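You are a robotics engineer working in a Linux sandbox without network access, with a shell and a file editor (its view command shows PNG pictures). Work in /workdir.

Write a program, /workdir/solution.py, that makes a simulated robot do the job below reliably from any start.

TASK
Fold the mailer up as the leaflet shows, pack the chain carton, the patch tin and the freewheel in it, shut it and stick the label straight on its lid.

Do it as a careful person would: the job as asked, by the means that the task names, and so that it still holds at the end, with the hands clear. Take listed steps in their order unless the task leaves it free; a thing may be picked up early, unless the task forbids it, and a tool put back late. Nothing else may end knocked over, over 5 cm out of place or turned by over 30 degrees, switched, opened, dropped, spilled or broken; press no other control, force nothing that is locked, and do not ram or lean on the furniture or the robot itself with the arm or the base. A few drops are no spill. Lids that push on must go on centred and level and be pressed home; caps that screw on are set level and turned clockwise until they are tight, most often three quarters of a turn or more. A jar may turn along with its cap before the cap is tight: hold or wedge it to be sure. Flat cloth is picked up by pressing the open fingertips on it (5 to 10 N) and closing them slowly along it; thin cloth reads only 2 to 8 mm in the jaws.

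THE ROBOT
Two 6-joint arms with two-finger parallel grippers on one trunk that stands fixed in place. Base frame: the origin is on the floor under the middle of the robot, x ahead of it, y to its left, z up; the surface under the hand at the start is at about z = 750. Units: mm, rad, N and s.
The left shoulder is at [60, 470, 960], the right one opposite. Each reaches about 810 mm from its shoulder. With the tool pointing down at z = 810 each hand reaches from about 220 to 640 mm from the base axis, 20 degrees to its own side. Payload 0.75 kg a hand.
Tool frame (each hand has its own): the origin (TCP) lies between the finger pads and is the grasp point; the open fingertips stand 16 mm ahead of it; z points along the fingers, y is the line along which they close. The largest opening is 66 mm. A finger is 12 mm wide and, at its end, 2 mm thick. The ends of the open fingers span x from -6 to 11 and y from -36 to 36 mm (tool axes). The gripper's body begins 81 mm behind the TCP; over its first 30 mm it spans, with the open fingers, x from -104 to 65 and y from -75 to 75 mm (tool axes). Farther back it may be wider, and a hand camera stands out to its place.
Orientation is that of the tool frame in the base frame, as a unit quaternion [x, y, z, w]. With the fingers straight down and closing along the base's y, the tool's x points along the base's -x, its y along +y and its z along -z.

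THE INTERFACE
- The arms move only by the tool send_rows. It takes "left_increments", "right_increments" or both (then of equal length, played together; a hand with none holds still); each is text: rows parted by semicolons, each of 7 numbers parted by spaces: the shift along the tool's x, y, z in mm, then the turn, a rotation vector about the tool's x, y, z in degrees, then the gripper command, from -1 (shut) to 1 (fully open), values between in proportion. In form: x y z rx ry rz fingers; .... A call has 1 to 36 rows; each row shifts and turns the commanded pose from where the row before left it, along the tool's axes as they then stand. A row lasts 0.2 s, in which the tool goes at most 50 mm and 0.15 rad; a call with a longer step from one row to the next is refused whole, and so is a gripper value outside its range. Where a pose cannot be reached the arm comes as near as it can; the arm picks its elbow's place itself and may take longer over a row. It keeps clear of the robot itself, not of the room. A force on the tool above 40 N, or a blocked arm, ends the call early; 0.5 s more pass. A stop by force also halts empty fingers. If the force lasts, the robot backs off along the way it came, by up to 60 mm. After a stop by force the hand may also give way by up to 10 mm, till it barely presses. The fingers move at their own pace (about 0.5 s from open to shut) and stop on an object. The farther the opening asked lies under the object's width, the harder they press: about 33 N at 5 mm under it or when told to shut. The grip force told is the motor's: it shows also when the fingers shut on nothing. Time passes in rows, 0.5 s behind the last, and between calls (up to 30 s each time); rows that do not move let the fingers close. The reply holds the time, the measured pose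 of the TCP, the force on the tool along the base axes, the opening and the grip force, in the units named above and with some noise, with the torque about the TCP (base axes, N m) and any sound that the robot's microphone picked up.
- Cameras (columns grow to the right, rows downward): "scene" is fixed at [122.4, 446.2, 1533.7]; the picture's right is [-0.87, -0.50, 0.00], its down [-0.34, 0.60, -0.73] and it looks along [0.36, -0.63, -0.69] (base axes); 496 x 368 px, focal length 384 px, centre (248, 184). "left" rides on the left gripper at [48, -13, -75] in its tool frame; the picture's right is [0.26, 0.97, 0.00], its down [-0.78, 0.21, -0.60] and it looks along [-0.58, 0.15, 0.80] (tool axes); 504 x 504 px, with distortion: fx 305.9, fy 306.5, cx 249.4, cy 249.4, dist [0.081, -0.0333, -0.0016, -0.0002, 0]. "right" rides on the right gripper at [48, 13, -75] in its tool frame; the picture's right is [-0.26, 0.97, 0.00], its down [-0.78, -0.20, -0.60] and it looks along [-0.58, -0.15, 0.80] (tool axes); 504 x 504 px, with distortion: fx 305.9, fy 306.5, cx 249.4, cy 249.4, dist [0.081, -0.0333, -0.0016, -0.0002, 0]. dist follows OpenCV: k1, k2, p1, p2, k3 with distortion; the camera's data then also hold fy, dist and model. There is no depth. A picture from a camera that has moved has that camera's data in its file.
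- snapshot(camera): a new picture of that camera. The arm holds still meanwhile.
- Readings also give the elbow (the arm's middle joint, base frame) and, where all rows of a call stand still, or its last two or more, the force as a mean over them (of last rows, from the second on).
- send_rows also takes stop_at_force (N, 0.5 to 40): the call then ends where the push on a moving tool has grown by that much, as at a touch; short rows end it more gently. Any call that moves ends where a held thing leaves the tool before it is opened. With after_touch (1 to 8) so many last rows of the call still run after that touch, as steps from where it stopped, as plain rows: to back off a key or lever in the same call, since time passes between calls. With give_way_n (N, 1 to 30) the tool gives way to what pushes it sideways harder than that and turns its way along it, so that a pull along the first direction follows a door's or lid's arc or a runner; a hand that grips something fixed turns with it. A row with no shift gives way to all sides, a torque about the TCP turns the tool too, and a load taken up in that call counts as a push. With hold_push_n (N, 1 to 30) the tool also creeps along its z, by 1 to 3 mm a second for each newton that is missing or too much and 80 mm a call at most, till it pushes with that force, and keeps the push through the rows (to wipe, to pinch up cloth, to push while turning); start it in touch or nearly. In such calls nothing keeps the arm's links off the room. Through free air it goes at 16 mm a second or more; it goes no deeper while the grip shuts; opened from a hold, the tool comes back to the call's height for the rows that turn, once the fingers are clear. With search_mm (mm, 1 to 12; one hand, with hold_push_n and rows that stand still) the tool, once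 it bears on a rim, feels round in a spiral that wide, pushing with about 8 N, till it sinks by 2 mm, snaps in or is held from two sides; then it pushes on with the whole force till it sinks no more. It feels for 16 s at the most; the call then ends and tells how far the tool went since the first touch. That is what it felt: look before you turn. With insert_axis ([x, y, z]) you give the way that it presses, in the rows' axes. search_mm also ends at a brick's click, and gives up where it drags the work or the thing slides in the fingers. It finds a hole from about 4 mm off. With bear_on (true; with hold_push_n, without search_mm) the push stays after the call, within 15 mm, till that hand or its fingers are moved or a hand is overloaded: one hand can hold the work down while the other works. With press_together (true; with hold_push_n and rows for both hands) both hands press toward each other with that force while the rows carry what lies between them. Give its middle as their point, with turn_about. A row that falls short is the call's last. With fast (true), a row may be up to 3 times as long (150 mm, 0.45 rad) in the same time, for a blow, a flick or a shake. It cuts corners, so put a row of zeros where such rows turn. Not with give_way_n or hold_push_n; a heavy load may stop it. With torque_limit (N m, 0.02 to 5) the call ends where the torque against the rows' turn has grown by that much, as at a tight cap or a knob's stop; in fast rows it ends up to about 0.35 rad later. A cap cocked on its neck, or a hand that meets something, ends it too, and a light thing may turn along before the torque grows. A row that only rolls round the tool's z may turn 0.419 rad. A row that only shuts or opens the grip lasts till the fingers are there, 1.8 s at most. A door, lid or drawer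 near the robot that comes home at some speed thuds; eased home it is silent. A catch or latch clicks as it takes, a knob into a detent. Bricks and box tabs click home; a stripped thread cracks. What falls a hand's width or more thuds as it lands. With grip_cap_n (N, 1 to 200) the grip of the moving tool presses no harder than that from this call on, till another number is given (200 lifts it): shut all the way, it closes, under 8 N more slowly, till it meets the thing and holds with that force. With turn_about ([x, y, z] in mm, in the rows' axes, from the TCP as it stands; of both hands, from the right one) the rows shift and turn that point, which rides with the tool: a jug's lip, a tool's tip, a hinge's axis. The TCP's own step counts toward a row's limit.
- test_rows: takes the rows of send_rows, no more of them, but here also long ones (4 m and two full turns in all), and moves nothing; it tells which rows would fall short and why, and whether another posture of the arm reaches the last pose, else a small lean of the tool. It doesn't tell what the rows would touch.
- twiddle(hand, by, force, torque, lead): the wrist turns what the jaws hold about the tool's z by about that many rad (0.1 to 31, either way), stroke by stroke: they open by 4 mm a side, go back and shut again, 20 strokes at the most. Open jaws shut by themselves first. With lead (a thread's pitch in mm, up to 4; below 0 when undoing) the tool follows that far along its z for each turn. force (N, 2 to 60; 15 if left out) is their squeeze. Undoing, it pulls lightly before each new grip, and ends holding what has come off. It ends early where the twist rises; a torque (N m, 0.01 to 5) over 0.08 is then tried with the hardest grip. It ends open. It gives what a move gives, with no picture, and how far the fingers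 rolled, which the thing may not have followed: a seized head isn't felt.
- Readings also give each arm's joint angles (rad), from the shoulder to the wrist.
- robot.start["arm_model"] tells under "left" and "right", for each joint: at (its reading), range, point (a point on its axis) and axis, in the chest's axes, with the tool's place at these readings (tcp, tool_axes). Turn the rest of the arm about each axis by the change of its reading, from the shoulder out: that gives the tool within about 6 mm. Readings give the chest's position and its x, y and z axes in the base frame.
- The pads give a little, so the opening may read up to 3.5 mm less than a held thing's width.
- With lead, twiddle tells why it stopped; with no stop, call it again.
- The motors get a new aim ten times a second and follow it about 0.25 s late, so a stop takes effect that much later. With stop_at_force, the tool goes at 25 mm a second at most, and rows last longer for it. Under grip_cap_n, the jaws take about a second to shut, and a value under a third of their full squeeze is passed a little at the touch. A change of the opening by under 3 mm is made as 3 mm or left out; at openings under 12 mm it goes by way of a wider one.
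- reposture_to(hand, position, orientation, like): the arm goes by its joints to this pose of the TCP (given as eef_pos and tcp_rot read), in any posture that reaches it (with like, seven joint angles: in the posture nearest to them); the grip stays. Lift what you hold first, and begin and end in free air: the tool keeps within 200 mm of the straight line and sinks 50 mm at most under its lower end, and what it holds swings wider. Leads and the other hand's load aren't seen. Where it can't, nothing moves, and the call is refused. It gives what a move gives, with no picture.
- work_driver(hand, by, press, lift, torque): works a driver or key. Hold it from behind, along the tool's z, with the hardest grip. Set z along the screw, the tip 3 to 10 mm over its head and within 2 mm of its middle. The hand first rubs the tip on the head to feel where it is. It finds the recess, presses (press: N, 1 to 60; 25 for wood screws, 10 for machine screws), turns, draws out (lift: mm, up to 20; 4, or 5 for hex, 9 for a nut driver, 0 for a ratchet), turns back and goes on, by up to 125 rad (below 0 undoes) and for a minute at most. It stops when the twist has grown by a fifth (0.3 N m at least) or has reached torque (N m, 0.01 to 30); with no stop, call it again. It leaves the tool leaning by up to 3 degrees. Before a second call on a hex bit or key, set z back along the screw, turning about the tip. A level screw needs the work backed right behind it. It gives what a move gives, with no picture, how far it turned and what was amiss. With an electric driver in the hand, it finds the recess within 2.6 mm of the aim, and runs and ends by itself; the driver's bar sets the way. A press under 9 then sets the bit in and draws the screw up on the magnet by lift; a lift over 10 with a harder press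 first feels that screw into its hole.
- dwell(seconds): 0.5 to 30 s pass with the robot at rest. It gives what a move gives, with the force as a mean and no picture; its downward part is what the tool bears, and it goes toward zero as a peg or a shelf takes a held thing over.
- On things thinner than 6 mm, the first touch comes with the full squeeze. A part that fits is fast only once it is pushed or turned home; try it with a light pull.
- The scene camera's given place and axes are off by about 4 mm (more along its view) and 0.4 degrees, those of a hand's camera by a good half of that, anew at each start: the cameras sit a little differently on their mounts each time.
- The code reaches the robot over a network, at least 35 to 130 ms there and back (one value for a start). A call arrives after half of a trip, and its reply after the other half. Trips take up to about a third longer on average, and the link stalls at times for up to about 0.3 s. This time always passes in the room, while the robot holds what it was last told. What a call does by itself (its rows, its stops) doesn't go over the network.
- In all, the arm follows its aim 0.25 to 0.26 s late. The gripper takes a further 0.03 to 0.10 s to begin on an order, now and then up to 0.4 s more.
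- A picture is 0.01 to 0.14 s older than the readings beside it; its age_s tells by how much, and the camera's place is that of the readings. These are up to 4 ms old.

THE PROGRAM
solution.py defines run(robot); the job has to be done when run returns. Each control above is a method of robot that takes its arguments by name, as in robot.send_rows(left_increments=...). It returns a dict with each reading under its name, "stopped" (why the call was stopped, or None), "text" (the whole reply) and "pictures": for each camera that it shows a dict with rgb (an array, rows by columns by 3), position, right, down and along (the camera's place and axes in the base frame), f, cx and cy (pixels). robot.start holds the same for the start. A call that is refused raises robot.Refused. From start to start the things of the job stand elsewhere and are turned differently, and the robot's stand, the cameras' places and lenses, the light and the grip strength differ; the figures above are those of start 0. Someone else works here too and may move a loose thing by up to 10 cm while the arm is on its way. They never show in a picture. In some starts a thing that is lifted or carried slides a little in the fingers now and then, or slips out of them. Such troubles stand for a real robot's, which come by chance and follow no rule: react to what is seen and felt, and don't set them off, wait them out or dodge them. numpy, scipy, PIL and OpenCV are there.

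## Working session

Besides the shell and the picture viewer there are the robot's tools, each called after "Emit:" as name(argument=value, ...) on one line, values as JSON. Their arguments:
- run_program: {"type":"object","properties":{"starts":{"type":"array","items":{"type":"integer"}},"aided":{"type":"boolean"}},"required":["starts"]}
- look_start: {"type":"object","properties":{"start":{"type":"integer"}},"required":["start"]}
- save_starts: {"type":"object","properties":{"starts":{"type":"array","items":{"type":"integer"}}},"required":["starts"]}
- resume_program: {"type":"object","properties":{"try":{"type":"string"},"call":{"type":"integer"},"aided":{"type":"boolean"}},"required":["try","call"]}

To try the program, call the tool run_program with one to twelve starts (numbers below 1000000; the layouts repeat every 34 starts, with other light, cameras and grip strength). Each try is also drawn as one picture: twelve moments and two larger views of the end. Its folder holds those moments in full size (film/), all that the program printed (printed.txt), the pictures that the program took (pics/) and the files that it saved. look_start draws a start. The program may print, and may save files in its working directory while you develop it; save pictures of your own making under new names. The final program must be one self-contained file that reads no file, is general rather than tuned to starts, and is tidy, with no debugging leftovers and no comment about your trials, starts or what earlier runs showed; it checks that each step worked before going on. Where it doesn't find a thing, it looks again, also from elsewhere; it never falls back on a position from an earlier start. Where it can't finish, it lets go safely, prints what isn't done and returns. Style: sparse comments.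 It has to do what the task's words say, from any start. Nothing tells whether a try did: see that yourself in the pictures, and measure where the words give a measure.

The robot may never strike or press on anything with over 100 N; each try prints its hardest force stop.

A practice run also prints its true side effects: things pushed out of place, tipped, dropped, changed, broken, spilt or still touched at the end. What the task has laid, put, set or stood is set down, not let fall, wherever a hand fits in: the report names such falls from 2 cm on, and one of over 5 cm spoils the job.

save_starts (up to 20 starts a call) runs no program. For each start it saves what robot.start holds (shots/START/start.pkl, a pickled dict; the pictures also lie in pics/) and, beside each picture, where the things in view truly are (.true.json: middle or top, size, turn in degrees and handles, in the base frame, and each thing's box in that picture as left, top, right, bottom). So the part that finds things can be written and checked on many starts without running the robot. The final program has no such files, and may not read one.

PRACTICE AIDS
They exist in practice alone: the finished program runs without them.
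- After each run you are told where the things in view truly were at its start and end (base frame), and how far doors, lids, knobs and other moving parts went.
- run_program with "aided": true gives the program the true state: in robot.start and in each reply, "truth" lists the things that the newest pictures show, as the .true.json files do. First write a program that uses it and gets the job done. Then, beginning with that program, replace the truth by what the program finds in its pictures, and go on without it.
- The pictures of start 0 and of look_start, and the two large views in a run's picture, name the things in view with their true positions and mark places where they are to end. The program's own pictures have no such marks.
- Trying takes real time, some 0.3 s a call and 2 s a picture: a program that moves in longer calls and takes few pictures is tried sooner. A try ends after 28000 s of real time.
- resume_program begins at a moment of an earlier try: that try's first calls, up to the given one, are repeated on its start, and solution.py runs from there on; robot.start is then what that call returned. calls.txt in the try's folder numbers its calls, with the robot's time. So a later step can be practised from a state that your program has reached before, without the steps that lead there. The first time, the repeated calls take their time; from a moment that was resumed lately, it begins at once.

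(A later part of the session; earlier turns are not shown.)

```bash
cd /workdir && cat src/f_fold.py
```

```text
HAND = {-1: 'left', 1: 'right'}
FRONT, BACK = -1, 1
PARK = .35, 0, 1.7, 0, 1.45, .35
FIRST_VIEWS = {
    'left': ((.79, .12, 1.96, .93, 1.02, .01), (.78, .78, .78, .32, 1.78, -.96), (1.14, .32, 1.78, -1.17, .69, -.86), (1.14, .51, 1.28, .17, 1.23, 1.03)),
    'right': ((.03, -.11, 2.16, .83, 1.47, .01), (1.17, .47, 1.31, -.73, 1.7, -.91), (1.18, .59, .99, 0, 1.37, 1.77), (.05, 0, 2.17, 1.24, .71, 1.88))}
CLOSE_VIEWS = ((.15, .33, 2.05, 1.28, .89, 2.06), (.81, .79, .95, .11, 1.36, 2.78), (1.43, .33, 1.72, -.66, .69, 2.82),
               (1.42, .43, 1.68, -.86, 1.61, -.43), (.55, .63, 1.69, 1.15, 1.1, -.43))
STAND_BY, SECOND_VIEW = (.28, .24, 1.89, .67, 1.34, -1.15), (.59, -.12, 1.96, .72, 1.21, 0)


class Folder(Bot):
    """Strokes on the mailer. Side s is 1 for the right and -1 for the left; u counts outwards on that side."""

    def __init__(self, robot):
        super().__init__(robot)
        self.box, self.folds = None, dict.fromkeys(PANELS, 0.0)
        self.squeezed, self.rolled = {1: False, -1: False}, {1: False, -1: False}

    def at(self, s, u, v, z):
        return self.box((s * u, v, z))

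    def towards(self, s, u, v, z):
        return self.box.R @ vec(s * u, v, z)

    def tool(self, s, out, back, roll):
        """Fingers down and closing along u, rolled about the vertical, the wrist leaning outwards and backwards."""
        return self.box.R @ expm(np.radians(vec(-back, s * out, 0))) @ rot(EZ, s * roll) @ frame(-EZ, -EX)

    def finger(self, s, u, v, z, R, opening, which=1):
        """The hand's pose that puts the tip of its outer (1) or inner (-1) finger at a point."""
        across = R[:, 1] * np.sign(R[:, 1] @ self.towards(s, which, 0, 0))
        return self.at(s, u, v, z) - across * opening / 2, R, opening

    def do(self, s, way, speed=5, rest=0, cap=None):
        self.move(speed, rest=rest, options=cap and {'grip_cap_n': cap}, **{HAND[s]: way})

    def reach(self, s, pose, height, avoid=None):
        self.hop(height, avoid, **{HAND[s]: pose})

    def stand_by(self, *sides, height=150):
        self.hop(height, **{HAND[s]: (*self.arms[HAND[s]].true(vec(*STAND_BY))[:2], 66) for s in sides})

    def sense(self, *sides, height=150, loose=(), doubt=False, guesses=()):
        """Look where the mailer is and how far its loose parts stand up. What is unexpected gets a look from elsewhere."""
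        loose = [*loose] + [name for name, is_loose in (
            ('back', self.folds['back'] and not self.rolled[1]), ('lid', self.folds['back']),
            ('flap', self.folds['back'] and self.folds['lid'] < 80)) if is_loose]
        self.stand_by(*sides, height=height)
        views = [self.look(HAND[s]) for s in sides]
        place, folds, score = track(views, self.box, self.folds, loose, 12)
        if doubt or score < .14 or any(abs(folds[name] - self.folds[name]) > 12 for name in loose):
            self.swing(**{HAND[s]: [SECOND_VIEW] for s in sides})
            views += [self.look(HAND[s]) for s in sides]
            self.swing(**{HAND[s]: [STAND_BY] for s in sides})
            place, folds, score = track(views, self.box, self.folds, loose, 12)
        if score < .14:
            place, folds, score = max((place, folds, score), track(views, self.box, self.folds, loose, 114), key=lambda fit: fit[2])
        place, folds, score = max([(place, folds, score)] + [track(views, self.box, {**self.folds, **guess}, (), 60) for guess in guesses],
                                  key=lambda fit: fit[2])
        self.score, self.views = score, len(views)
        if score < .09:
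            raise Failed('the mailer is not to be seen')
        self.box, self.folds = place, folds
        return views

    def check(self, name, least, *sides, height=150, also=()):
        expected = self.folds
        for doubt in (False, True):
            self.folds = expected
            views = self.sense(*sides, height=height, loose=(name, *also), doubt=doubt)
            if self.folds[name] >= least:
                return views
        raise Failed('the %s has sprung back' % name)

    def pinches(self, s):
        return 1.2 < self.arms[HAND[s]].width < 14

    def check_pinch(self, s):
        if not self.pinches(s):
            raise Failed('the card is not between the fingers')

    def leaning(self, s, p):
        """Fingers pointing away from the shoulder as far as it takes to reach a point on the table."""
        out = (p - self.arms[HAND[s]].points[0]) * [1, 1, 0]
        tilt = np.interp(np.linalg.norm(out), (540, 620, 700, 750), (12, 28, 47, 58))
        return frame(unit(out) * sind(tilt) - EZ * cosd(tilt), np.cross(EZ, out))

    def from_shoulder(self, s, p):
        return np.linalg.norm(p[..., :2] - self.arms[HAND[s]].points[0, :2], axis=-1)

    def hold(self, s, u, v, lean, z=5, push=15):
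        """Press the card to the table with the shut fingers."""
        p, arm = self.at(s, u, v, z), self.arms[HAND[s]]
        distance = np.linalg.norm(arm.aim[0] - p)
        if distance > 8 or not arm.push.any():
            self.reach(s, (p + 12 * EZ, self.tool(s, *lean), 0), 25 if distance < 90 else 150 if self.folds['right outer'] else 110)
            self.do(s, [(p,), (None, None, None, -push * EZ)], 8)

    def pry(self, s, u, v, radius, lift, roll, lean):
        """Lift an edge off the table: the outer finger closes on it with a light, steady push and rises."""
        def pose(z, out=0):
            R = self.tool(s, 8.5 + lean * max(z, 0) / lift, 0, roll)
            return self.finger(s, u + out - radius + np.sqrt(radius ** 2 - z ** 2), v, z + level, R, 58)[:2]

        arm, inwards, level = self.arms[HAND[s]], self.towards(s, -1, 0, 0), 0
        self.do(s, [(*pose(8, 8), 58, 0 * EZ), pose(-1, 8), (None, None, None, -4 * EZ)], 6)
        level = max(arm.pose[0][2] - arm.aim[0][2] - 3, 0)
        self.do(s, [(*pose(-1), 0, 4 * inwards - 3 * EZ)], 3, rest=4, cap=4)
        self.note('closed')
        self.do(s, [(None, None, None, 4 * inwards)] + [pose(z) for z in (0, 1, 2, 3, 4, 5.5, 7, 9, *range(11, lift + 1, 3))], 5)
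        self.note('pried')

    def stand_up(self, s, u, v, radius, lift, roll, grip):
        """Stand a flat panel upright by its outer edge and pinch it."""
        def beside(z):
            return self.finger(s, u + 8, v, z, self.tool(s, 8.5, 0, roll), 58)

        self.reach(s, beside(12), 80)
        self.pry(s, u, v, radius, lift, roll, 0)
        for attempt in range(3):
            self.do(s, [(*beside(lift - 3), 0 * EZ)], 8)
            self.pry(s, u, v, radius, lift, roll, 9)
            self.do(s, [(*self.finger(s, u - .58 * radius, v, lift, self.tool(s, 16, 0, roll), 40)[:2], None, 0 * EZ), grip], 4, rest=4)
            self.note('stood')
            if self.arms[HAND[s]].width < 25:
                self.do(s, [(None, None, 9), (None,), (None, None, 0)], rest=4, cap=200)
                if self.arms[HAND[s]].width > 1.2:
                    return
            self.do(s, [(self.at(s, u - 25, v, 75), None, 58), beside(70)], 15)
        raise Failed('the card does not come up')

    def stand_ear(self, s, end, lean):
        R = self.tool(s, 0, lean, 180)
        grip, ear = self.on_ear(s, end, 0, 90, R), self.folds[HAND[s] + (' back ear' if end == BACK else ' front ear')]
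        if ear < 55:
            return self.stand_up(s, 142.5, end * 84, 52, 23, 165, grip)
        p = self.on_ear(s, end, 0, ear, R)[0]
        self.reach(s, (p + 45 * EZ, R, 50), 90)
        self.do(s, [(p,), (*grip, 0)], 8, rest=4)
        self.check_pinch(s)

    def fold_back_ear(self, s):
        self.hold(-s, 0, 82, (30, 13, -115))
        self.stand_ear(s, BACK, 0)
        self.hold(-s, 47, 20, (32, -1, -119))
        tips = (93, 32, 2), (80, 30, 5), (66, 22, 8), (57, 14, 8), (54, 8, 8)
        way = [self.finger(s, u, 84, z, self.tool(s, out, 0, 180), 36) for u, z, out in tips]
        self.do(s, way + [(None, None, None, -6 * EZ)], 7)
        self.wait(6)
        self.note('pressed')
        self.do(s, [(*way[3], 0 * EZ), way[2], way[1], self.finger(s, 110, 84, 45, self.tool(s, 0, 0, 180), 66)], 15)
        self.folds[HAND[s] + ' back ear'] = 102
        self.check(HAND[s] + ' back ear', 82, 1, -1, height=100)

    def on_ear(self, s, end, wall, ear, R, r=26, l=41):
        """The hand's place for a pinch r from the wall's crease and l from the ear's."""
        n = l * sind(ear)
        p = self.at(s, 90 + l * cosd(ear), end * (56.5 + r * cosd(wall) - n * sind(wall)), 1.3 + r * sind(wall) + n * cosd(wall))
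        return p + 5 * R[:, 2], R

    def raise_front(self):
        """Swing the front wall up by its pinched ear, which a downward push holds past halfway, and open the ear again."""
        self.hold(1, 20, -76, (35, 12, -112))
        self.stand_ear(-1, FRONT, -20)
        self.hold(1, 30, -25, (35, 10, -125))
        way = []
        for wall in range(10, 91, 10):
            R = self.tool(-1, 0, np.interp(wall, (0, 45, 60, 90), (-20, 25, 25, 0)), 180)
            up, inwards = np.interp(wall, (10, 25, 40, 60, 90), (2, 1, -2, -8, -10)), np.interp(wall, (10, 40, 60, 90), (1, 4, 3, 0))
            way.append((*self.on_ear(-1, FRONT, wall, 90, R), 0, self.towards(-1, 0, inwards, up)))
        self.do(-1, way, 5)
        self.note('raise')
        self.do(-1, [(*self.on_ear(-1, FRONT, 90, ear, self.tool(-1, 0, 0, ear + 90)), 0, -9 * max(sind(ear), 0) * EZ)
                     for ear in range(75, -46, -15)], 8)
        self.wait(2)
        self.do(-1, [(None, None, 50)], rest=2)
        self.folds.update({'front': 50, 'left front ear': -8})
        self.check('front', 33, 1, -1, height=120, also=['left front ear'])

    def overfold_front(self):
        """Card springs back, so the wall is held well past upright for a while."""
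        def pose(wall, off=0):
            if wall < 90:
                v, z = -63 * cosd(wall) - np.interp(wall, (55, 90), (20, 3)), 63 * sind(wall) - 26
            else:
                v, z = -43 * cosd(wall) - 3 * sind(wall), 1.3 + 43 * sind(wall) - 3 * cosd(wall)
            return self.at(-1, -9, v - 56.5 - off, z), self.tool(-1, *(np.interp(wall, (60, 97), x) for x in ((23, 31), (19, 12), (5, -89)))), 0

        self.hold(1, 55, 26, (25, 0, -85))
        start = np.clip(self.folds['front'], 48, 70)
        self.reach(-1, pose(start, 16), 100)
        self.do(-1, [(*pose(a), self.towards(-1, 0, sind(a), cosd(a)) * a / 30) for a in np.linspace(start, 156, 13)], 6)
        self.wait(15)
        self.note('over')
        self.do(-1, [(*pose(a), 0 * EZ) for a in (139, 122, 105, 97)] + [(pose(70)[0],)], 10)
        self.folds.update({'front': 90, 'left front ear': -12, 'right front ear': -24})
        self.check('front', 80, 1, -1, height=120, also=['left front ear', 'right front ear'])

    def fold_front_ear(self, s):
        name = HAND[s] + ' front ear'
        self.hold(-s, 66, 23, (31, 7, -82))
        poses = [self.on_ear(s, FRONT, 89, ear, self.tool(s, 0, 0, max(ear, -12) - 90), 38, 38) for ear in np.linspace(self.folds[name], 163, 12)]
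        self.reach(s, (*poses[0], 46), 90)
        self.do(s, [(None, None, 0)], rest=4)
        self.check_pinch(s)
        self.do(s, poses[1:], 8)
        self.wait(10)
        self.note('ear over')
        self.do(s, [self.on_ear(s, FRONT, 89, ear, self.tool(s, 0, 0, ear - 90), 38, 38) for ear in (148, 133, 118, 104)] + [(None, None, 36)], 12, rest=1)
        self.folds[name] = 92
        self.check(name, 72, 1, -1, height=120, also=['front', HAND[-s] + ' front ear'])

    def about_back(self, pose, angle):
        crease, Q = self.at(1, 0, 56.5, 1.3), rot(self.box.R[:, 0], angle)
        return crease + Q @ (pose[0] - crease), Q @ pose[1]

    def raise_back(self):
        """Turn the back wall up by its left ear. The wrist has room for some 45 degrees at a time, so it takes new grips.
        Gives the pose that holds the wall firmly upright."""
        wall = min(self.folds['back'], 85)
        for i, (ear, r) in enumerate(((76, 39), (76, 37), (88, 33))[np.searchsorted((12, 22), wall):]):
            R = rot(self.towards(-1, 0, -1, 0), 90 - ear) @ self.tool(-1, 0, min(15 + wall, 60), 180)
            p, R = grip = self.about_back((self.on_ear(-1, BACK, 0, ear, R, r, 39)[0], R), wall)
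            p, turn = p + self.towards(-1, -1, 0, 0) * 39 * sind(self.folds['left back ear'] - ear) / 2, min(47, 87 - wall)
            if not i:
                self.reach(-1, (p - 25 * R[:, 2], R, 44), 80 + wall)
            self.do(-1, [(p, R, 44, 0 * EZ), (*grip, 0)], 8, rest=4)
            self.note('pinched')
            self.check_pinch(-1)
            self.do(-1, [(*self.about_back(grip, a), 0, -3 * EZ) for a in np.linspace(0, turn, 7)[1:]], 5, rest=1)
            self.note('turned')
            if ear < 80:
                self.wait(8)
                self.do(-1, [(*self.about_back(grip, 35), 0, 0 * EZ), (None, None, 44)], 8, rest=2)
                wall = self.folds['back'] = (wall + 34) / 2
                self.folds['left back ear'] = 84
                self.note('free')
        R = self.about_back(grip, min(turn, np.interp(self.box.origin[0], (325, 350), (34, 47))))[1]
        self.do(-1, [(self.about_back(grip, 91 - wall)[0], R, None, -16 * EZ)], 4, rest=2)
        self.note('stop')
        firm = (*self.arms['left'].aim, None, -18 * EZ)
        self.do(-1, [(*self.about_back(self.arms['left'].pose, -5), None, -8 * EZ)], rest=2)
        self.folds['back'] = 86
        self.note('eased')
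        return firm

    def lift_side(self, s):
        """Kink a side so that its edge stays off the table, then get a finger under it and swing it up."""
        def tip(angle, r, out, back=0):
            return self.finger(s, 93.3 + r * cosd(angle), -15, r * sind(angle), self.tool(s, out, back, 0), 58)

        outer, top, inner = (HAND[s] + ' ' + name for name in ('outer', 'top', 'inner'))
        if self.rolled[-s]:
            self.steady_by_side(-s)
        else:
            self.hold(-s, 66, 23, (31, 7, -82))
        self.reach(s, tip(5, 139, 8.5), 80 + 2 * self.folds[outer])
        if self.folds[outer] + self.folds[inner] < 9:
            self.pry(s, 224.3, -15, 66, 44, 0, 0)
            self.do(s, [(*tip(17, 136, 10), 0 * EZ)], 7, cap=200)
        self.do(s, [tip(6, 138, 24), tip(1.2, 134, 30)], 7)
        self.note('side')
        self.do(s, [tip(*x) for x in ((1.2, 125, 30), (4, 122, 30), (11, 121, 30), (25, 121, 32), (45, 121, 32), (60, 119, 32))], 5)
        self.note('swung')
        way = [tip(*x) for x in ((47, 92, 32, -5), (38, 70, 32, -5), (40, 57, 32, -8), (60, 58, 30, -12), (80, 58, 22, -21), (99, 58, 16, -24))]
        self.do(s, way, 5)
        self.note('side')
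        self.wait(4)
        self.do(s, way[-2:-4:-1] + [tip(48, 85, 32, -5), tip(42, 145, 34), (self.at(s, 195, -20, 150), None, 66)], 12)
        self.folds.update({outer: 48, top: 3, inner: 5})
        self.check(outer, 26, *[s] if self.rolled[-s] else [s, -s])

    def inner_finger(self, s, tips):
        return [self.finger(s, u, -2, z, self.tool(s, out, -12, 180), w, -1) for u, z, out, w in tips]

    def upright_side(self, s):
        way = self.inner_finger(s, [(u, z, 10, 56) for u, z in ((218, 50), (193, 70), (166, 93), (138, 106), (112, 104), (99, 90))])
        self.reach(s, way[0], 150)
        self.do(s, way[1:], 7)
        self.note('upright')

    def curl_side(self, s, angles):
        """Bend the wall's top over, pushing close to its crease, or the weaker crease beyond would give instead."""
        way = [(*self.inner_finger(s, [(88 - 11 * sind(a), 64.3 + 11 * cosd(a), 12, 56)])[0], self.towards(s, -cosd(a), 0, -sind(a)) * 7)
               for a in angles]
        self.do(s, way, 3)
        self.note('curl')

    def finish_curl(self, s):
        """A finger that lags is stuck on the unbent wall, and goes again further in."""
        arm = self.arms[HAND[s]]
        inside, beside, above = self.inner_finger(s, [(68, 52, 10, 56), (90, 70, 12, 56), (92, 82, 12, 56)])
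        for attempt in range(3):
            self.curl_side(s, (75, 95))
            if arm.pose[0][2] - arm.aim[0][2] < 7:
                self.do(s, [(*inside, -4 * EZ)], 4, rest=1)
                self.note('inside')
                if np.linalg.norm(arm.pose[0] - arm.aim[0]) < 9:
                    return
            self.do(s, [(*beside, 0 * EZ), above], 5)
            self.box = Place(*self.at(s, -8, 0, 0)[:2], self.box.xyt[2])
            self.curl_side(s, (-15, 15, 35, 55))
        raise Failed('the top of the side does not bend')

    def regain_side(self, s):
        """A rolled wall that was let go springs half open: push it upright and bring the inner finger down on it."""
        way = [self.finger(s, u, -2, z, self.tool(s, out, -12, 170), w) for u, z, out, w in (
            (150, 44, 22, 64), (134, 40, 22, 62), (120, 46, 22, 54), (106, 51, 22, 48), (94, 52, 20, 42), (94, 52, 8, 40), (95, 42, 4, 40))]
        self.reach(s, way[0], 150)
        self.do(s, way[1:], 4)
        self.note('regained')

    def roll_side(self, s):
        way = self.inner_finger(s, [(63, 40, 6, 54), (62, 28, 3, 50), (66, 18, 0, 40)])
        self.do(s, [(*way[0], 0 * EZ)], 4)
        self.wait(6)
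        self.note('curl')
        self.do(s, way[1:], 6)
        self.do(s, [(self.at(s, u, -4, z), None, w) for u, z, w in ((84, 17, 30), (85, 18, 22), (87, 19, 14))], 1.2, rest=2)
        self.squeezed[s] = True
        self.folds.update({HAND[s] + ' outer': 90, HAND[s] + ' top': 72, HAND[s] + ' inner': 108, HAND[s] + ' front ear': 90, HAND[s] + ' back ear': 90})
        self.note('squeezed')

    def pinch_foot(self, s, z):
        """The inner wall's tabs slide along the floor only while the fingers don't bear down on it."""
        arm = self.arms[HAND[s]]
        slack = max(arm.width - 12, 0)
        self.do(s, [(self.at(s, 88 - slack / 2, -4, z + 6), None, 24 + slack, 0 * EZ), (None,), (self.at(s, 88 - slack / 2, -4, z),),
                    (self.at(s, 88, -4, z), None, 0)], rest=5, cap=200)
        self.note('low')
        for lift in (3, 6, 9):
            if arm.width > 12:
                self.do(s, [(self.at(s, 88, -4, z + lift),)], rest=2)
                self.note('low')

    def click_tabs(self, s):
        """Pinch the rolled wall's foot over the slots, stroke it down with a light grip, and press it home from above."""
        for grip in (15, 20, 12, 17):
            self.pinch_foot(s, 14)
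            self.pinch_foot(s, 10)
            if not self.pinches(s):
                return self.do(s, [(None, None, 50), (None,), (self.at(s, 80, -4, 100),)], 12)
            self.do(s, [(None, None, 15), (None,), (self.at(s, 88, -4, 36),)], rest=1)
            self.do(s, [(None, None, 0)], rest=7, cap=grip)
            with suppress(Failed):
                self.do(s, [(self.at(s, 88, -4, 18), None, None, -20 * EZ)], 2, rest=1)
            self.note('push')
            if self.locked(s):
                break
        self.do(s, [(None, None, None, 0 * EZ), (None, None, 24), (None,), (self.at(s, 89, -4, 80),), (None, None, 0), (None,), (None,)], 12, cap=200)
        self.do(s, [(self.at(s, 88, -4, 68),)], 4)
        with suppress(Failed):
            self.do(s, [(None, None, None, -31 * EZ)], rest=3)
        self.note('push')
        self.do(s, [(None, None, None, 0 * EZ), (self.at(s, 89, -4, 80),), (None, None, 24), (None,)], 12)

    def lock_side(self, s):
        for attempt in range(3):
            if self.squeezed[s]:
                self.regain_side(s)
            self.roll_side(s)
            self.click_tabs(s)
            if self.locked(s):
                return
        raise Failed('the tabs do not click')

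    def locked(self, s):
        """Two clicks tell that both tabs of a side are home."""
        if self.clicks > 1:
            self.rolled[s] = True
            self.folds.update({'front': 90, 'back': 90, HAND[s] + ' outer': 90, HAND[s] + ' top': 86, HAND[s] + ' inner': 94})
        return self.rolled[s]

    def hold_side(self, s, height=150, push=8):
        self.reach(s, (self.at(s, 90, -30, 80), self.tool(s, 0, -15, 180), 30), height)
        self.do(s, [(self.at(s, 90, -20, 38),), (None, None, 0), (None,), (None,), (None,), (None, None, None, -push * EZ)], 12)
        self.check_pinch(s)

    def steady_by_side(self, s):
        if self.arms[HAND[s]].opening:
            self.hold_side(s)
            self.sense(-s)

    def free_side(self, s):
        self.do(s, [(None, None, None, 0 * EZ), (None, None, 30), (None,), (self.at(s, 90, -32, 85),)], 12)

    def roll_right_side(self):
        """The back wall has to be held up till the rolled side locks its ear."""
        if self.locked(1):
            return
        held = self.folds['back'] < 50
        if held:
            self.hold(1, 45, 4, (15, -15, 177))
        firm = self.raise_back()
        if held:
            self.do(1, [(None, None, None, 0 * EZ), (self.at(1, 52, 3, 50),), (self.at(1, 100, -16, 135),)], 15)
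        before = self.box
        self.check('back', 72, 1, also=['right outer'])
        # The pinched ear keeps the mailer from sliding sideways
        self.box = Place(*before(before.local(self.box.origin) * EY)[:2], self.box.xyt[2])
        if self.squeezed[1]:
            self.do(-1, [(*self.about_back(firm, -1), None, -15 * EZ)], rest=2)
        else:
            self.upright_side(1)
            self.do(-1, [firm], rest=2)
            self.curl_side(1, (-15, 15, 35, 55))
            self.do(-1, [(*self.about_back(firm, -2), None, -12 * EZ)], rest=1)
            self.finish_curl(1)
        self.lock_side(1)
        self.hold_side(1, 80)
        self.do(-1, [(None, None, None, 0 * EZ), (None, None, 30)], rest=3)
        p, R = self.arms['left'].aim
        self.do(-1, [(p - 50 * R[:, 2],), (self.at(-1, 130, -25, 100),)], 15)
        self.sense(-1)

    def roll_left_side(self):
        if self.locked(-1):
            return
        self.steady_by_side(1)
        if not self.squeezed[-1]:
            self.upright_side(-1)
            self.curl_side(-1, (-15, 15, 35, 55))
            self.finish_curl(-1)
        self.lock_side(-1)
        self.sense(-1)

    def wait(self, seconds):
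        self.update(self.robot.dwell(seconds=seconds))

    def note(self, tag):
        pass
```

```bash
cd /workdir && cat src/g_lid.py src/h_pack.py
```

```text
class Closer(Folder):
    def on_panel(self, s, panel, u, v, n, folds):
        """A point n off a panel's inside, given on the flat blank, and the panel's axes."""
        t, R = panel_frames(self.box, {**self.folds, **folds})[panel]
        return t + R @ vec(s * u, v, CARD / 2 + n), R

    def side_grip(self, s, panel, u, v, flip, folds, n=0):
        """Fingers from the side, closing across a panel. The right hand dips, so that it passes over the label feeder."""
        p, R = self.on_panel(s, panel, u, v, n, folds)
        dip = np.clip(36 * R[2, 1], 0, 18) * (s == 1)
        return p, R @ frame(-s * EX * cosd(dip) - EY * sind(dip), s * flip * EZ)

    def on_flap(self, s, **folds):
        return self.side_grip(s, 'flap', 66, 264, -1, folds)

    def pinch(self, s, grip, opening):
        p, R = grip
        self.reach(s, (p - 90 * R[:, 2], R, opening), 150)
        self.do(s, [(p - 25 * R[:, 2],)], 20)
        self.do(s, [(p,), (None, None, 0)], 10, rest=4)
        self.note('pinch')
        self.check_pinch(s)

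    def let_go(self, s, opening):
        p, R = self.arms[HAND[s]].aim
        self.do(s, [(None, None, opening, 0 * EZ), (None,), (None,), (p - 25 * R[:, 2],)], 10)
        self.do(s, [(p - 90 * R[:, 2],)], 25)

    def stages(self, **folds):
        count = int(max(abs(a - self.folds[name]) for name, a in folds.items()) / 8) + 1
        stages = [{name: self.folds[name] + (a - self.folds[name]) * (i + 1) / count for name, a in folds.items()} for i in range(count)]
        self.folds.update(folds)
        return stages

    def with_flap(self, s, **folds):
        """The stages of a fold, and for each the pose of the hand that keeps its present grip on the flap."""
        p, R = self.on_flap(s)
        off, stages = (self.arms[HAND[s]].aim[0] - p) @ R, self.stages(**folds)
        return stages, [(p + R @ off, R) for p, R in (self.on_flap(s, **x) for x in stages)]

    def guide_flap(self, s, **folds):
        self.do(s, self.with_flap(s, **folds)[1], 10, rest=1)
        self.note('guide')

    def bend_lid_back(self):
        """Make room over the tray for packing."""
        def grip(**folds):
            return self.side_grip(-1, 'lid', 120, 190, 1, folds)

        self.steady_by_side(1)
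        self.pinch(-1, grip(), 40)
        self.do(-1, [grip(**x) for x in self.stages(lid=-62)], 10)
        self.wait(6)
        self.do(-1, [grip(**x) for x in self.stages(lid=-30)], 10)
        self.let_go(-1, 30)
        self.free_side(1)
        self.sense(1, -1)
        if self.folds['lid'] > -12:
            raise Failed('the lid has sprung back')

    def behind_wing(self, s, angle, **folds):
        """The front finger's tip is on the outside of the wing."""
        u, n = 82 + 40 * cosd(angle) + 2 * sind(angle), 40 * sind(angle) - 2 * cosd(angle)
        R = self.side_grip(s, 'lid', 0, 0, 1, {'lid': -3})[1]
        return self.on_panel(s, 'lid', u, 187, n, folds)[0] - s * R[:, 1] * 31, R, 62

    def turn_wing(self, s, top):
        p, R, opening = self.behind_wing(s, -28)
        self.reach(s, (p - 60 * R[:, 2], R, opening), 150)
        self.do(s, [(p,)] + [self.behind_wing(s, a) for a in np.linspace(-10, top, 10)], 8, rest=1)
        self.note('wing')

    def crease_wing(self, s):
        self.turn_wing(s, 125)
        self.do(s, [(*self.side_grip(s, 'lid', 45, 187, 1, {}, n), w) for n, w in ((7, 38), (6, 16))], 4, rest=3)
        self.note('wing')
        self.wait(12)
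        self.do(s, [self.behind_wing(s, 125), self.behind_wing(s, 95)], 10)
        self.let_go(s, 62)
        self.folds[HAND[s] + ' wing'] = 96
        self.check(HAND[s] + ' wing', 78, s)

    def enter_wings(self):
        self.turn_wing(1, 100)
        self.folds['right wing'] = 100
        stages, way = self.with_flap(-1, lid=36, flap=80)
        self.move(5, rest=1, left=[(*pose, None, 0 * EZ) for pose in way], right=[self.behind_wing(1, 100, **x) for x in stages])
        self.note('wings in')
        self.let_go(1, 62)
        self.folds.update({'left wing': 89, 'right wing': 89})
        self.check('right wing', 68, 1)

    def astride(self, **folds):
        """One fingertip on the lid and one on the flap, so that closing them bends the flap in."""
        a, b = (self.on_panel(1, panel, -12, v, -CARD / 2, folds)[0] for panel, v in (('lid', 195), ('flap', 266)))
        return (a + b) / 2, frame(np.cross(self.box.R[:, 0], b - a), b - a), np.linalg.norm(b - a)

    def on_lid(self, **folds):
        R = self.tool(1, 0, -8, 90)
        return self.on_panel(1, 'lid', -12, 195, -CARD / 2, folds)[0] + R[:, 1] * 30, R, 60

    def tuck(self):
        self.guide_flap(-1, lid=50, flap=98)
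        p, R, opening = self.astride(flap=92)
        self.reach(1, (p - 50 * R[:, 2], R, 66), 200)
        self.do(1, [(p,), (None, None, opening)], 8, rest=2)
        self.note('astride')
        self.let_go(-1, 9)
        self.note('free')
        self.back_stop()
        self.do(1, [(*self.astride(**x), self.towards(1, 0, 3, 0)) for x in self.stages(lid=51, flap=120)], 3, rest=3)
        self.note('tuck')
        self.do(1, [self.astride(**x) for x in self.stages(lid=68)], 4, rest=1)
        self.note('tuck')
        self.folds['lid'] = 78
        self.do(1, [(*self.on_lid(), -3 * EZ)], 4, rest=1)
        self.note('tuck')

    def back_stop(self):
        """The left fingers stand behind the box, so that pushing on the flap doesn't slide it away."""
        R = self.tool(-1, 36, 16, 94)
        u = next((u for u in (12, 24, 36, 48) if self.arms['left'].posture(self.at(-1, u, 84, 47), R) is not None), 60)
        self.reach(-1, (self.at(-1, 130, 86, 50), R, 0), 100)
        self.do(-1, [(self.at(-1, u, 82, 47),)], 20)
        self.do(-1, [(self.at(-1, u, 64, 47), None, None, self.towards(1, 0, -3, 0))], 5, rest=1)
        self.note('free')

    def shut(self):
        if self.folds['lid'] < 72:
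            self.pinch(1, self.on_flap(1), 40)
            self.guide_flap(1, lid=8, flap=50)
            self.sense(-1)
            self.crease_wing(-1)
            self.pinch(-1, self.on_flap(-1), 24)
            self.let_go(1, 24)
            self.do(-1, [(None, None, None, -5 * EZ)])
            self.sense(1)
            self.enter_wings()
            self.tuck()
        else:
            self.back_stop()
            p, R, opening = self.on_lid(lid=self.folds['lid'] - 12)
            self.reach(1, (p, R, opening), 150)
        self.do(1, [self.on_lid(**x) for x in self.stages(lid=90, flap=90)] + [(None, None, None, -12 * EZ)], 5, rest=2)
        self.note('shut')
        self.do(-1, [(self.arms['left'].aim[0] + self.towards(-1, 24, 18, 13), None, None, 0 * EZ)], 12)
        self.wait(5)
        self.do(1, [(None, None, None, 0 * EZ), self.on_lid(lid=50)], 10)
        edges = [Edges(view) for view in self.check('lid', 85, 1, -1)]
        self.folds.update({'left wing': 89, 'right wing': 89})
        for h, angle in product(HANDS, range(-15, 50, 4)):
            if outline_score(edges, self.box, {**self.folds, h + ' wing': angle}) > outline_score(edges, self.box, self.folds) + 14:
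                raise Failed('a wing of the lid sticks out')


# size; place in the mailer as u, v, z and turn; the grip's offset, height, width and lean
Item = namedtuple('Item', 'size spot grip')
ITEMS = {
    'patch tin': Item((70, 40, 17), (-32, 4, 0, 90), (0, 2, 40, 12)),
    'freewheel': Item((68, 68, 17), (40, 4, 0, 90), (25, 2, 17, 17)),
    'chain carton': Item((100, 52, 18), (0, -2, 17, 0), (0, 4, 52, 18))}
ITEM_VIEWS = (.58, .18, 1.7, .63, .52, 2.74), (.78, .49, 1.06, .15, 1.89, .42), (.24, .12, 1.47, .46, 1.97, .35)
EASY_REACH = 545
BLANK_POINTS = np.vstack([MARKS, np.argwhere(PANEL_MAP[::20, ::20].T >= 0) * 20 - 310])


def footprint(name, place):
    half = np.array(ITEMS[name].size[:2]) / 2
    points = grid(*(np.linspace(-h, h, 9) for h in half)).reshape(-1, 2)
    if name == 'freewheel':
        points *= np.minimum(1, half[0] / (np.linalg.norm(points, axis=1, keepdims=True) + 1e-9))
    return place.flat(points, 0)


def course(start, end):
    return [Place(*xyt) for xyt in np.linspace(start.xyt, end.xyt, 6)]


def clearance(name, place, obstacles):
    """How far a thing is from the nearest of some (points, margin)."""
    half, round_off = np.array(ITEMS[name].size[:2]) / 2, 34 * (name == 'freewheel')
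    return min(np.linalg.norm(np.maximum(np.abs(place.local(points)[:, :2]) - half + round_off, 0), axis=1).min() - round_off - margin
               for points, margin in obstacles)


class Packer(Closer):
    def __init__(self, robot):
        super().__init__(robot)
        self.items, self.packed, self.botched, self.carried, self.left_edge = {}, [], [], None, None

    def survey(self):
        """Find the things that still lie on the table."""
        self.stand_by(-1, height=190)
        views, wanted = [], [name for name in ITEMS if name not in self.packed]
        for q in ITEM_VIEWS + FIRST_VIEWS['left']:
            self.swing(left=[q])
            views.append(self.look('left'))
            if len(views) >= len(ITEM_VIEWS):
                found = {name: max((find_pattern(v, name, ITEMS[name].size[2], Place(440, 130, 0), 300) for v in views), key=lambda f: f[0])
                         for name in wanted}
                self.items = {name: place for name, (score, place) in found.items() if score > .7}
                if len(self.items) == len(wanted):
                    break
        return views

    def need(self, names):
        if any(name not in self.items for name in names):
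            self.survey()
        for name in names:
            if name not in self.items:
                raise Failed('the %s is not to be seen' % name)

    def obstacles(self):
        return np.vstack([outline_points(self.box, self.folds), TRUNK_EDGE])

    def neighbours(self, name, margin=22):
        return [(footprint(other, place), margin) for other, place in self.items.items() if other != name]

    def free_place(self, name, obstacles, on_the_way=None):
        """A place in easy reach and off the obstacles. With obstacles on the way, it is one that the thing can slide to."""
        now, places = self.items[name], []
        for x, y in grid(np.arange(300, 610, 8), np.arange(60, 380, 8)).reshape(-1, 2):
            out = vec(x, y) - self.arms['left'].points[0, :2]
            radial = np.arctan2(out[1], out[0])
            for yaw in now.xyt[2:] if on_the_way else (0, np.pi / 2, radial):
                place = Place(x, y, yaw)
                points = footprint(name, place)
                reach = EASY_REACH + 45 * (1 if name == 'freewheel' else max(np.cos(2 * (yaw - radial)), 0))
                if np.linalg.norm(out) > reach or points[:, 0].min() < 275 or points[:, 1].max() > min(self.left_edge - 9, 320):
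                    continue
                score = np.clip(clearance(name, place, obstacles), -8 if on_the_way else -99, 3) + points[:, 1].min() / 40 + x / 200
                places.append((score - np.linalg.norm(place.origin - now.origin) / (25 if on_the_way else 400), place))
        best = -np.inf, None
        for score, place in sorted(places, key=lambda x: -x[0]):
            if on_the_way and score > best[0]:
                score += 3 * min(0, *(clearance(name, at, on_the_way) for at in course(now, place)[1:]))
            if score > best[0] and any(self.grips(name, place, 0, flip) for flip in (1, -1)):
                best = score, place
        return best[1]

    def slide(self, name, goal):
        """Draw a thing nearer with the shut fingers on its top."""
        now = self.items[name]
        grip = unit(goal.origin - now.origin) * (17 if name == 'freewheel' else 8) + ITEMS[name].size[2] * EZ
        points, solid = np.linspace(now.origin, goal.origin, 5) + grip, self.obstacles()
        ways = [[(p, self.leaning(-1, p) @ rot(EZ, roll)) for p in points] for roll in (0, 45, -45, 90, -90)]
        way = max(ways, key=lambda way: min(20, *(gap(p + z * EZ, R, solid) for p, R in way for z in (0, 40))))
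        self.reach(-1, (points[0] + 25 * EZ, way[0][1], 0), 70, solid)
        self.do(-1, [way[0], (None, None, None, -7 * EZ)], 8)
        self.do(-1, way[1:], 10, rest=1)
        self.note('slid')
        self.do(-1, [(None, None, None, 0 * EZ), (points[-1] + 40 * EZ,)], 15)
        self.items[name] = goal

    def item_grip(self, name, place, flip, z=0):
        offset, height, _, lean = ITEMS[name].grip
        return place((0, offset, z + height)), place.R @ rot(EY, -lean) @ frame(-EZ, flip * EY)

    def grips(self, name, place, z, flip):
        """The turns of a thing's frame at which the hand can hold it in a place, each with the arm's posture.
        A grip that has failed twice is left out."""
        arm, solid, found = self.arms['left'], self.obstacles(), []
        for turn in np.radians(np.arange(0, 360, 360 if z else 30 if name == 'freewheel' else 180)):
            p, R = self.item_grip(name, Place(*(place.xyt + [0, 0, turn])), flip, z)
            if sum(np.linalg.norm(p - p0) < 15 and np.trace(R @ R0.T) > 2.8 for p0, R0 in self.botched) > 1:
                continue
            if min(gap(x, R, solid) for x in (p, p + 35 * EZ, p - 70 * R[:, 2])) > 12 and (p + OPEN_FINGERS @ R.T)[:, 0].min() > 184:
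                q = [arm.posture(x, R) for x in (p, p + 100 * EZ, p - 70 * R[:, 2] + 50 * EZ)]
                if all(x is not None for x in q) and (z or arm.margin(q[0]) > .04):
                    found.append((turn, q[0]))
        return found

    def choose_grip(self, name, goal, z):
        """The turns of the thing's and the goal's frames, and the hand's way round, that take the least joint motion."""
        options = [(np.abs(q0 - q1).sum() + 3 * abs(q0[3]) + abs(q1[3]), a, b, flip) for flip in (1, -1)
                   for (a, q0), (b, q1) in product(self.grips(name, self.items[name], 0, flip), self.grips(name, goal, z, flip))]
        return min(options)[1:] if options else None

    def close_look(self, name, place):
        score, seen = find_pattern(self.look('left'), name, ITEMS[name].size[2], place, 30)
        change = (seen.xyt[2] - place.xyt[2] + np.pi / 2) % np.pi - np.pi / 2
        self.note('close %.2f %s' % (score, (seen.xyt - place.xyt) * [1, 1, 57.3]))
        if score < .6 or abs(change) > .3:
            raise Failed('the %s is no longer where it was' % name)
        return Place(*seen.xyt[:2], place.xyt[2] + change)

    def take(self, name, turn, flip):
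        """Pick a thing up after two close looks."""
        width, place = ITEMS[name].grip[2], Place(*(self.items[name].xyt + [0, 0, turn]))
        p, R = self.item_grip(name, place, flip)
        self.botched.append((p, R))
        self.reach(-1, (p - 70 * R[:, 2], R, 66), 110, self.obstacles())
        place = self.close_look(name, place)
        p, R = self.item_grip(name, place, flip)
        self.go(15, left=[(p + 28 * EZ, R, 66)])
        if np.linalg.norm(self.close_look(name, place).origin - place.origin) > 6:
            raise Failed('the %s is no longer where it was' % name)
        self.do(-1, [(None, None, min(width + 20, 66)), (None,), (p + 6 * EZ,), (p,), (None, None, None, -3 * EZ), (None, None, 0, 0 * EZ)], 8, rest=5)
        self.note('gripped')
        if not self.holds(name) or self.arms['left'].width > width + 5:
            raise Failed('the %s is not in the fingers' % name)
        self.carried = name, p, R
        self.do(-1, [(p + 15 * EZ,)], 8, rest=2)
        self.check_grip(name)
        self.botched.pop()

    def holds(self, name):
        return self.arms['left'].width > ITEMS[name].grip[2] - 11

    def check_grip(self, name):
        if not self.holds(name):
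            raise Failed('the %s has slipped out' % name)

    def put(self, name, p, rise, highest=99):
        """Lower a thing step by step till it rests, and let it go."""
        arm = self.arms['left']
        for z in [*np.arange(arm.aim[0][2] - p[2] - 12, 4, -12), 0]:
            self.check_grip(name)
            self.do(-1, [(p + z * EZ,)], 8, rest=1)
            if arm.pose[0][2] - arm.aim[0][2] > 6:
                break
        if arm.pose[0][2] - p[2] > highest:
            raise Failed('the %s does not go in' % name)
        self.do(-1, [(p + z * EZ, None, None, -3 * EZ)], 8, rest=1)
        self.note('down %d' % z)
        self.check_grip(name)
        self.carried = None
        self.do(-1, [(None, None, ITEMS[name].grip[2] + 8, 0 * EZ), (None,), (None,), (p + max(rise, z + 20) * EZ,)], 15)

    def put_back(self):
        """Set what the left hand still carries down where it came from."""
        if self.carried and self.holds(self.carried[0]):
            name, p, R = self.carried
            if self.box.local(self.arms['left'].pose[0])[0] > -170:
                self.go(20, left=[(np.r_[self.arms['left'].pose[0][:2], TABLE + 95], None, 0, 0 * EZ), (self.at(-1, 190, -15, 90),)])
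            self.reach(-1, (p + 40 * EZ, R, 0), 40, self.obstacles())
            self.put(name, p, 45)
        self.carried = None

    def park(self, name, goal):
        grip = self.choose_grip(name, goal, 0)
        self.take(name, grip[0], grip[2])
        p, R = self.item_grip(name, Place(*(goal.xyt + [0, 0, grip[1]])), grip[2])
        self.reach(-1, (p + 42 * EZ, R, 0), 42, self.obstacles())
        self.put(name, p, 45)
        self.items[name] = goal

    def clear_table(self, spot):
        """Take the things out of the room that the folding needs."""
        flat = [(self.box.flat(BLANK_POINTS, 0), 6)]
        needed = flat + [(Place(*(self.box.xyt + spot.xyt) / 2).flat(BLANK_POINTS, 0), 6), (spot.flat(BLANK_POINTS, 0), 12),
                         (spot.flat(vec((-150, 84), (-150, -84), (-232, 0)), 0), 24)]
        for attempt in range(10):
            self.need(ITEMS)
            in_the_way = [name for name, place in self.items.items() if clearance(name, place, needed) < -4]
            if not in_the_way:
                return
            name = min(in_the_way, key=lambda n: self.from_shoulder(-1, self.items[n].origin))
            goal = self.free_place(name, needed + self.neighbours(name))
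            if clearance(name, goal, needed + self.neighbours(name)) < -3:
                name = min((n for n in ITEMS if n != name), key=lambda n: footprint(n, self.items[n])[:, 1].min() + 999 * (n in in_the_way))
                goal = self.free_place(name, needed + self.neighbours(name))
            if self.choose_grip(name, goal, 0):
                self.park(name, goal)
                if in_the_way != [name]:
                    continue
            else:
                self.slide(name, self.free_place(name, needed + self.neighbours(name), flat + self.neighbours(name, 8)))
            self.survey()
        raise Failed('the table is not cleared')

    def berth(self, name):
        u, v, _, turn = ITEMS[name].spot
        return Place(*self.box((u, v, 0))[:2], self.box.xyt[2] + np.radians(turn))

    def look_inside(self):
        """Count as packed what shows in the box, on its floor or on the other things."""
        self.reach(-1, (*self.aim_camera('left', self.at(-1, 65, -5, 20), -EZ, 230, self.towards(-1, 1, 0, 0)), 66), 190)
        view = self.look('left')
        for name, item in ITEMS.items():
            score, place = max((find_pattern(view, name, z + CARD + item.size[2], self.box, 60) for z in (0, 17, 34)), key=lambda f: f[0])
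            self.note('inside %s %.2f %s' % (name, score, self.box.local(place.origin)))
            if score > .6 and abs(self.box.local(place.origin)[1]) < 40 and name not in self.packed:
                self.packed.append(name)
        self.stand_by(-1, height=190)

    def draw_nearer(self, name):
        """Slide a thing to where the hand can take it. A neighbour that bars the way is set aside first."""
        box = [(outline_points(self.box, self.folds), 30)]
        goal = self.free_place(name, box + self.neighbours(name), box + self.neighbours(name, 4))
        way = [(footprint(name, at), 2) for at in course(self.items[name], goal)[1:]] + [(footprint(name, goal), 15)]
        for other in [n for n in self.items if n != name and clearance(n, self.items[n], way) < 0]:
            aside = self.free_place(other, box + self.neighbours(other) + [(points, 22) for points, _ in way])
            if self.choose_grip(other, aside, 0):
                self.park(other, aside)
        self.slide(name, goal)
        self.survey()

    def pack(self, name):
        """Carry a thing low to the box, lift it over the wall and set it down inside."""
        if name in self.packed:
            return
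        z = ITEMS[name].spot[2] + CARD
        self.need([name])
        if not self.choose_grip(name, self.berth(name), z):
            self.draw_nearer(name)
            self.need([name])
        grip = self.choose_grip(name, self.berth(name), z)
        if not grip:
            raise Failed('the %s is out of reach' % name)
        start, end, flip = grip
        self.take(name, start, flip)
        self.reach(-1, (self.at(-1, 235, -20, 40), self.item_grip(name, Place(*(self.berth(name).xyt + [0, 0, end])), flip)[1], 0), 40, self.obstacles())
        self.check_grip(name)
        self.sense(1)
        p, R = self.item_grip(name, Place(*(self.berth(name).xyt + [0, 0, end])), flip, z)
        self.go(20, left=[(self.at(-1, 190, -15, 85), R), (p + (85 - z) * EZ,)])
        self.note('over')
        self.put(name, p, 85 - z, 42 - z)
        self.packed.append(name)
        del self.items[name]
        self.do(-1, [(self.at(-1, 190, -30, 100),)], 25)
        self.sense(1, -1)
```

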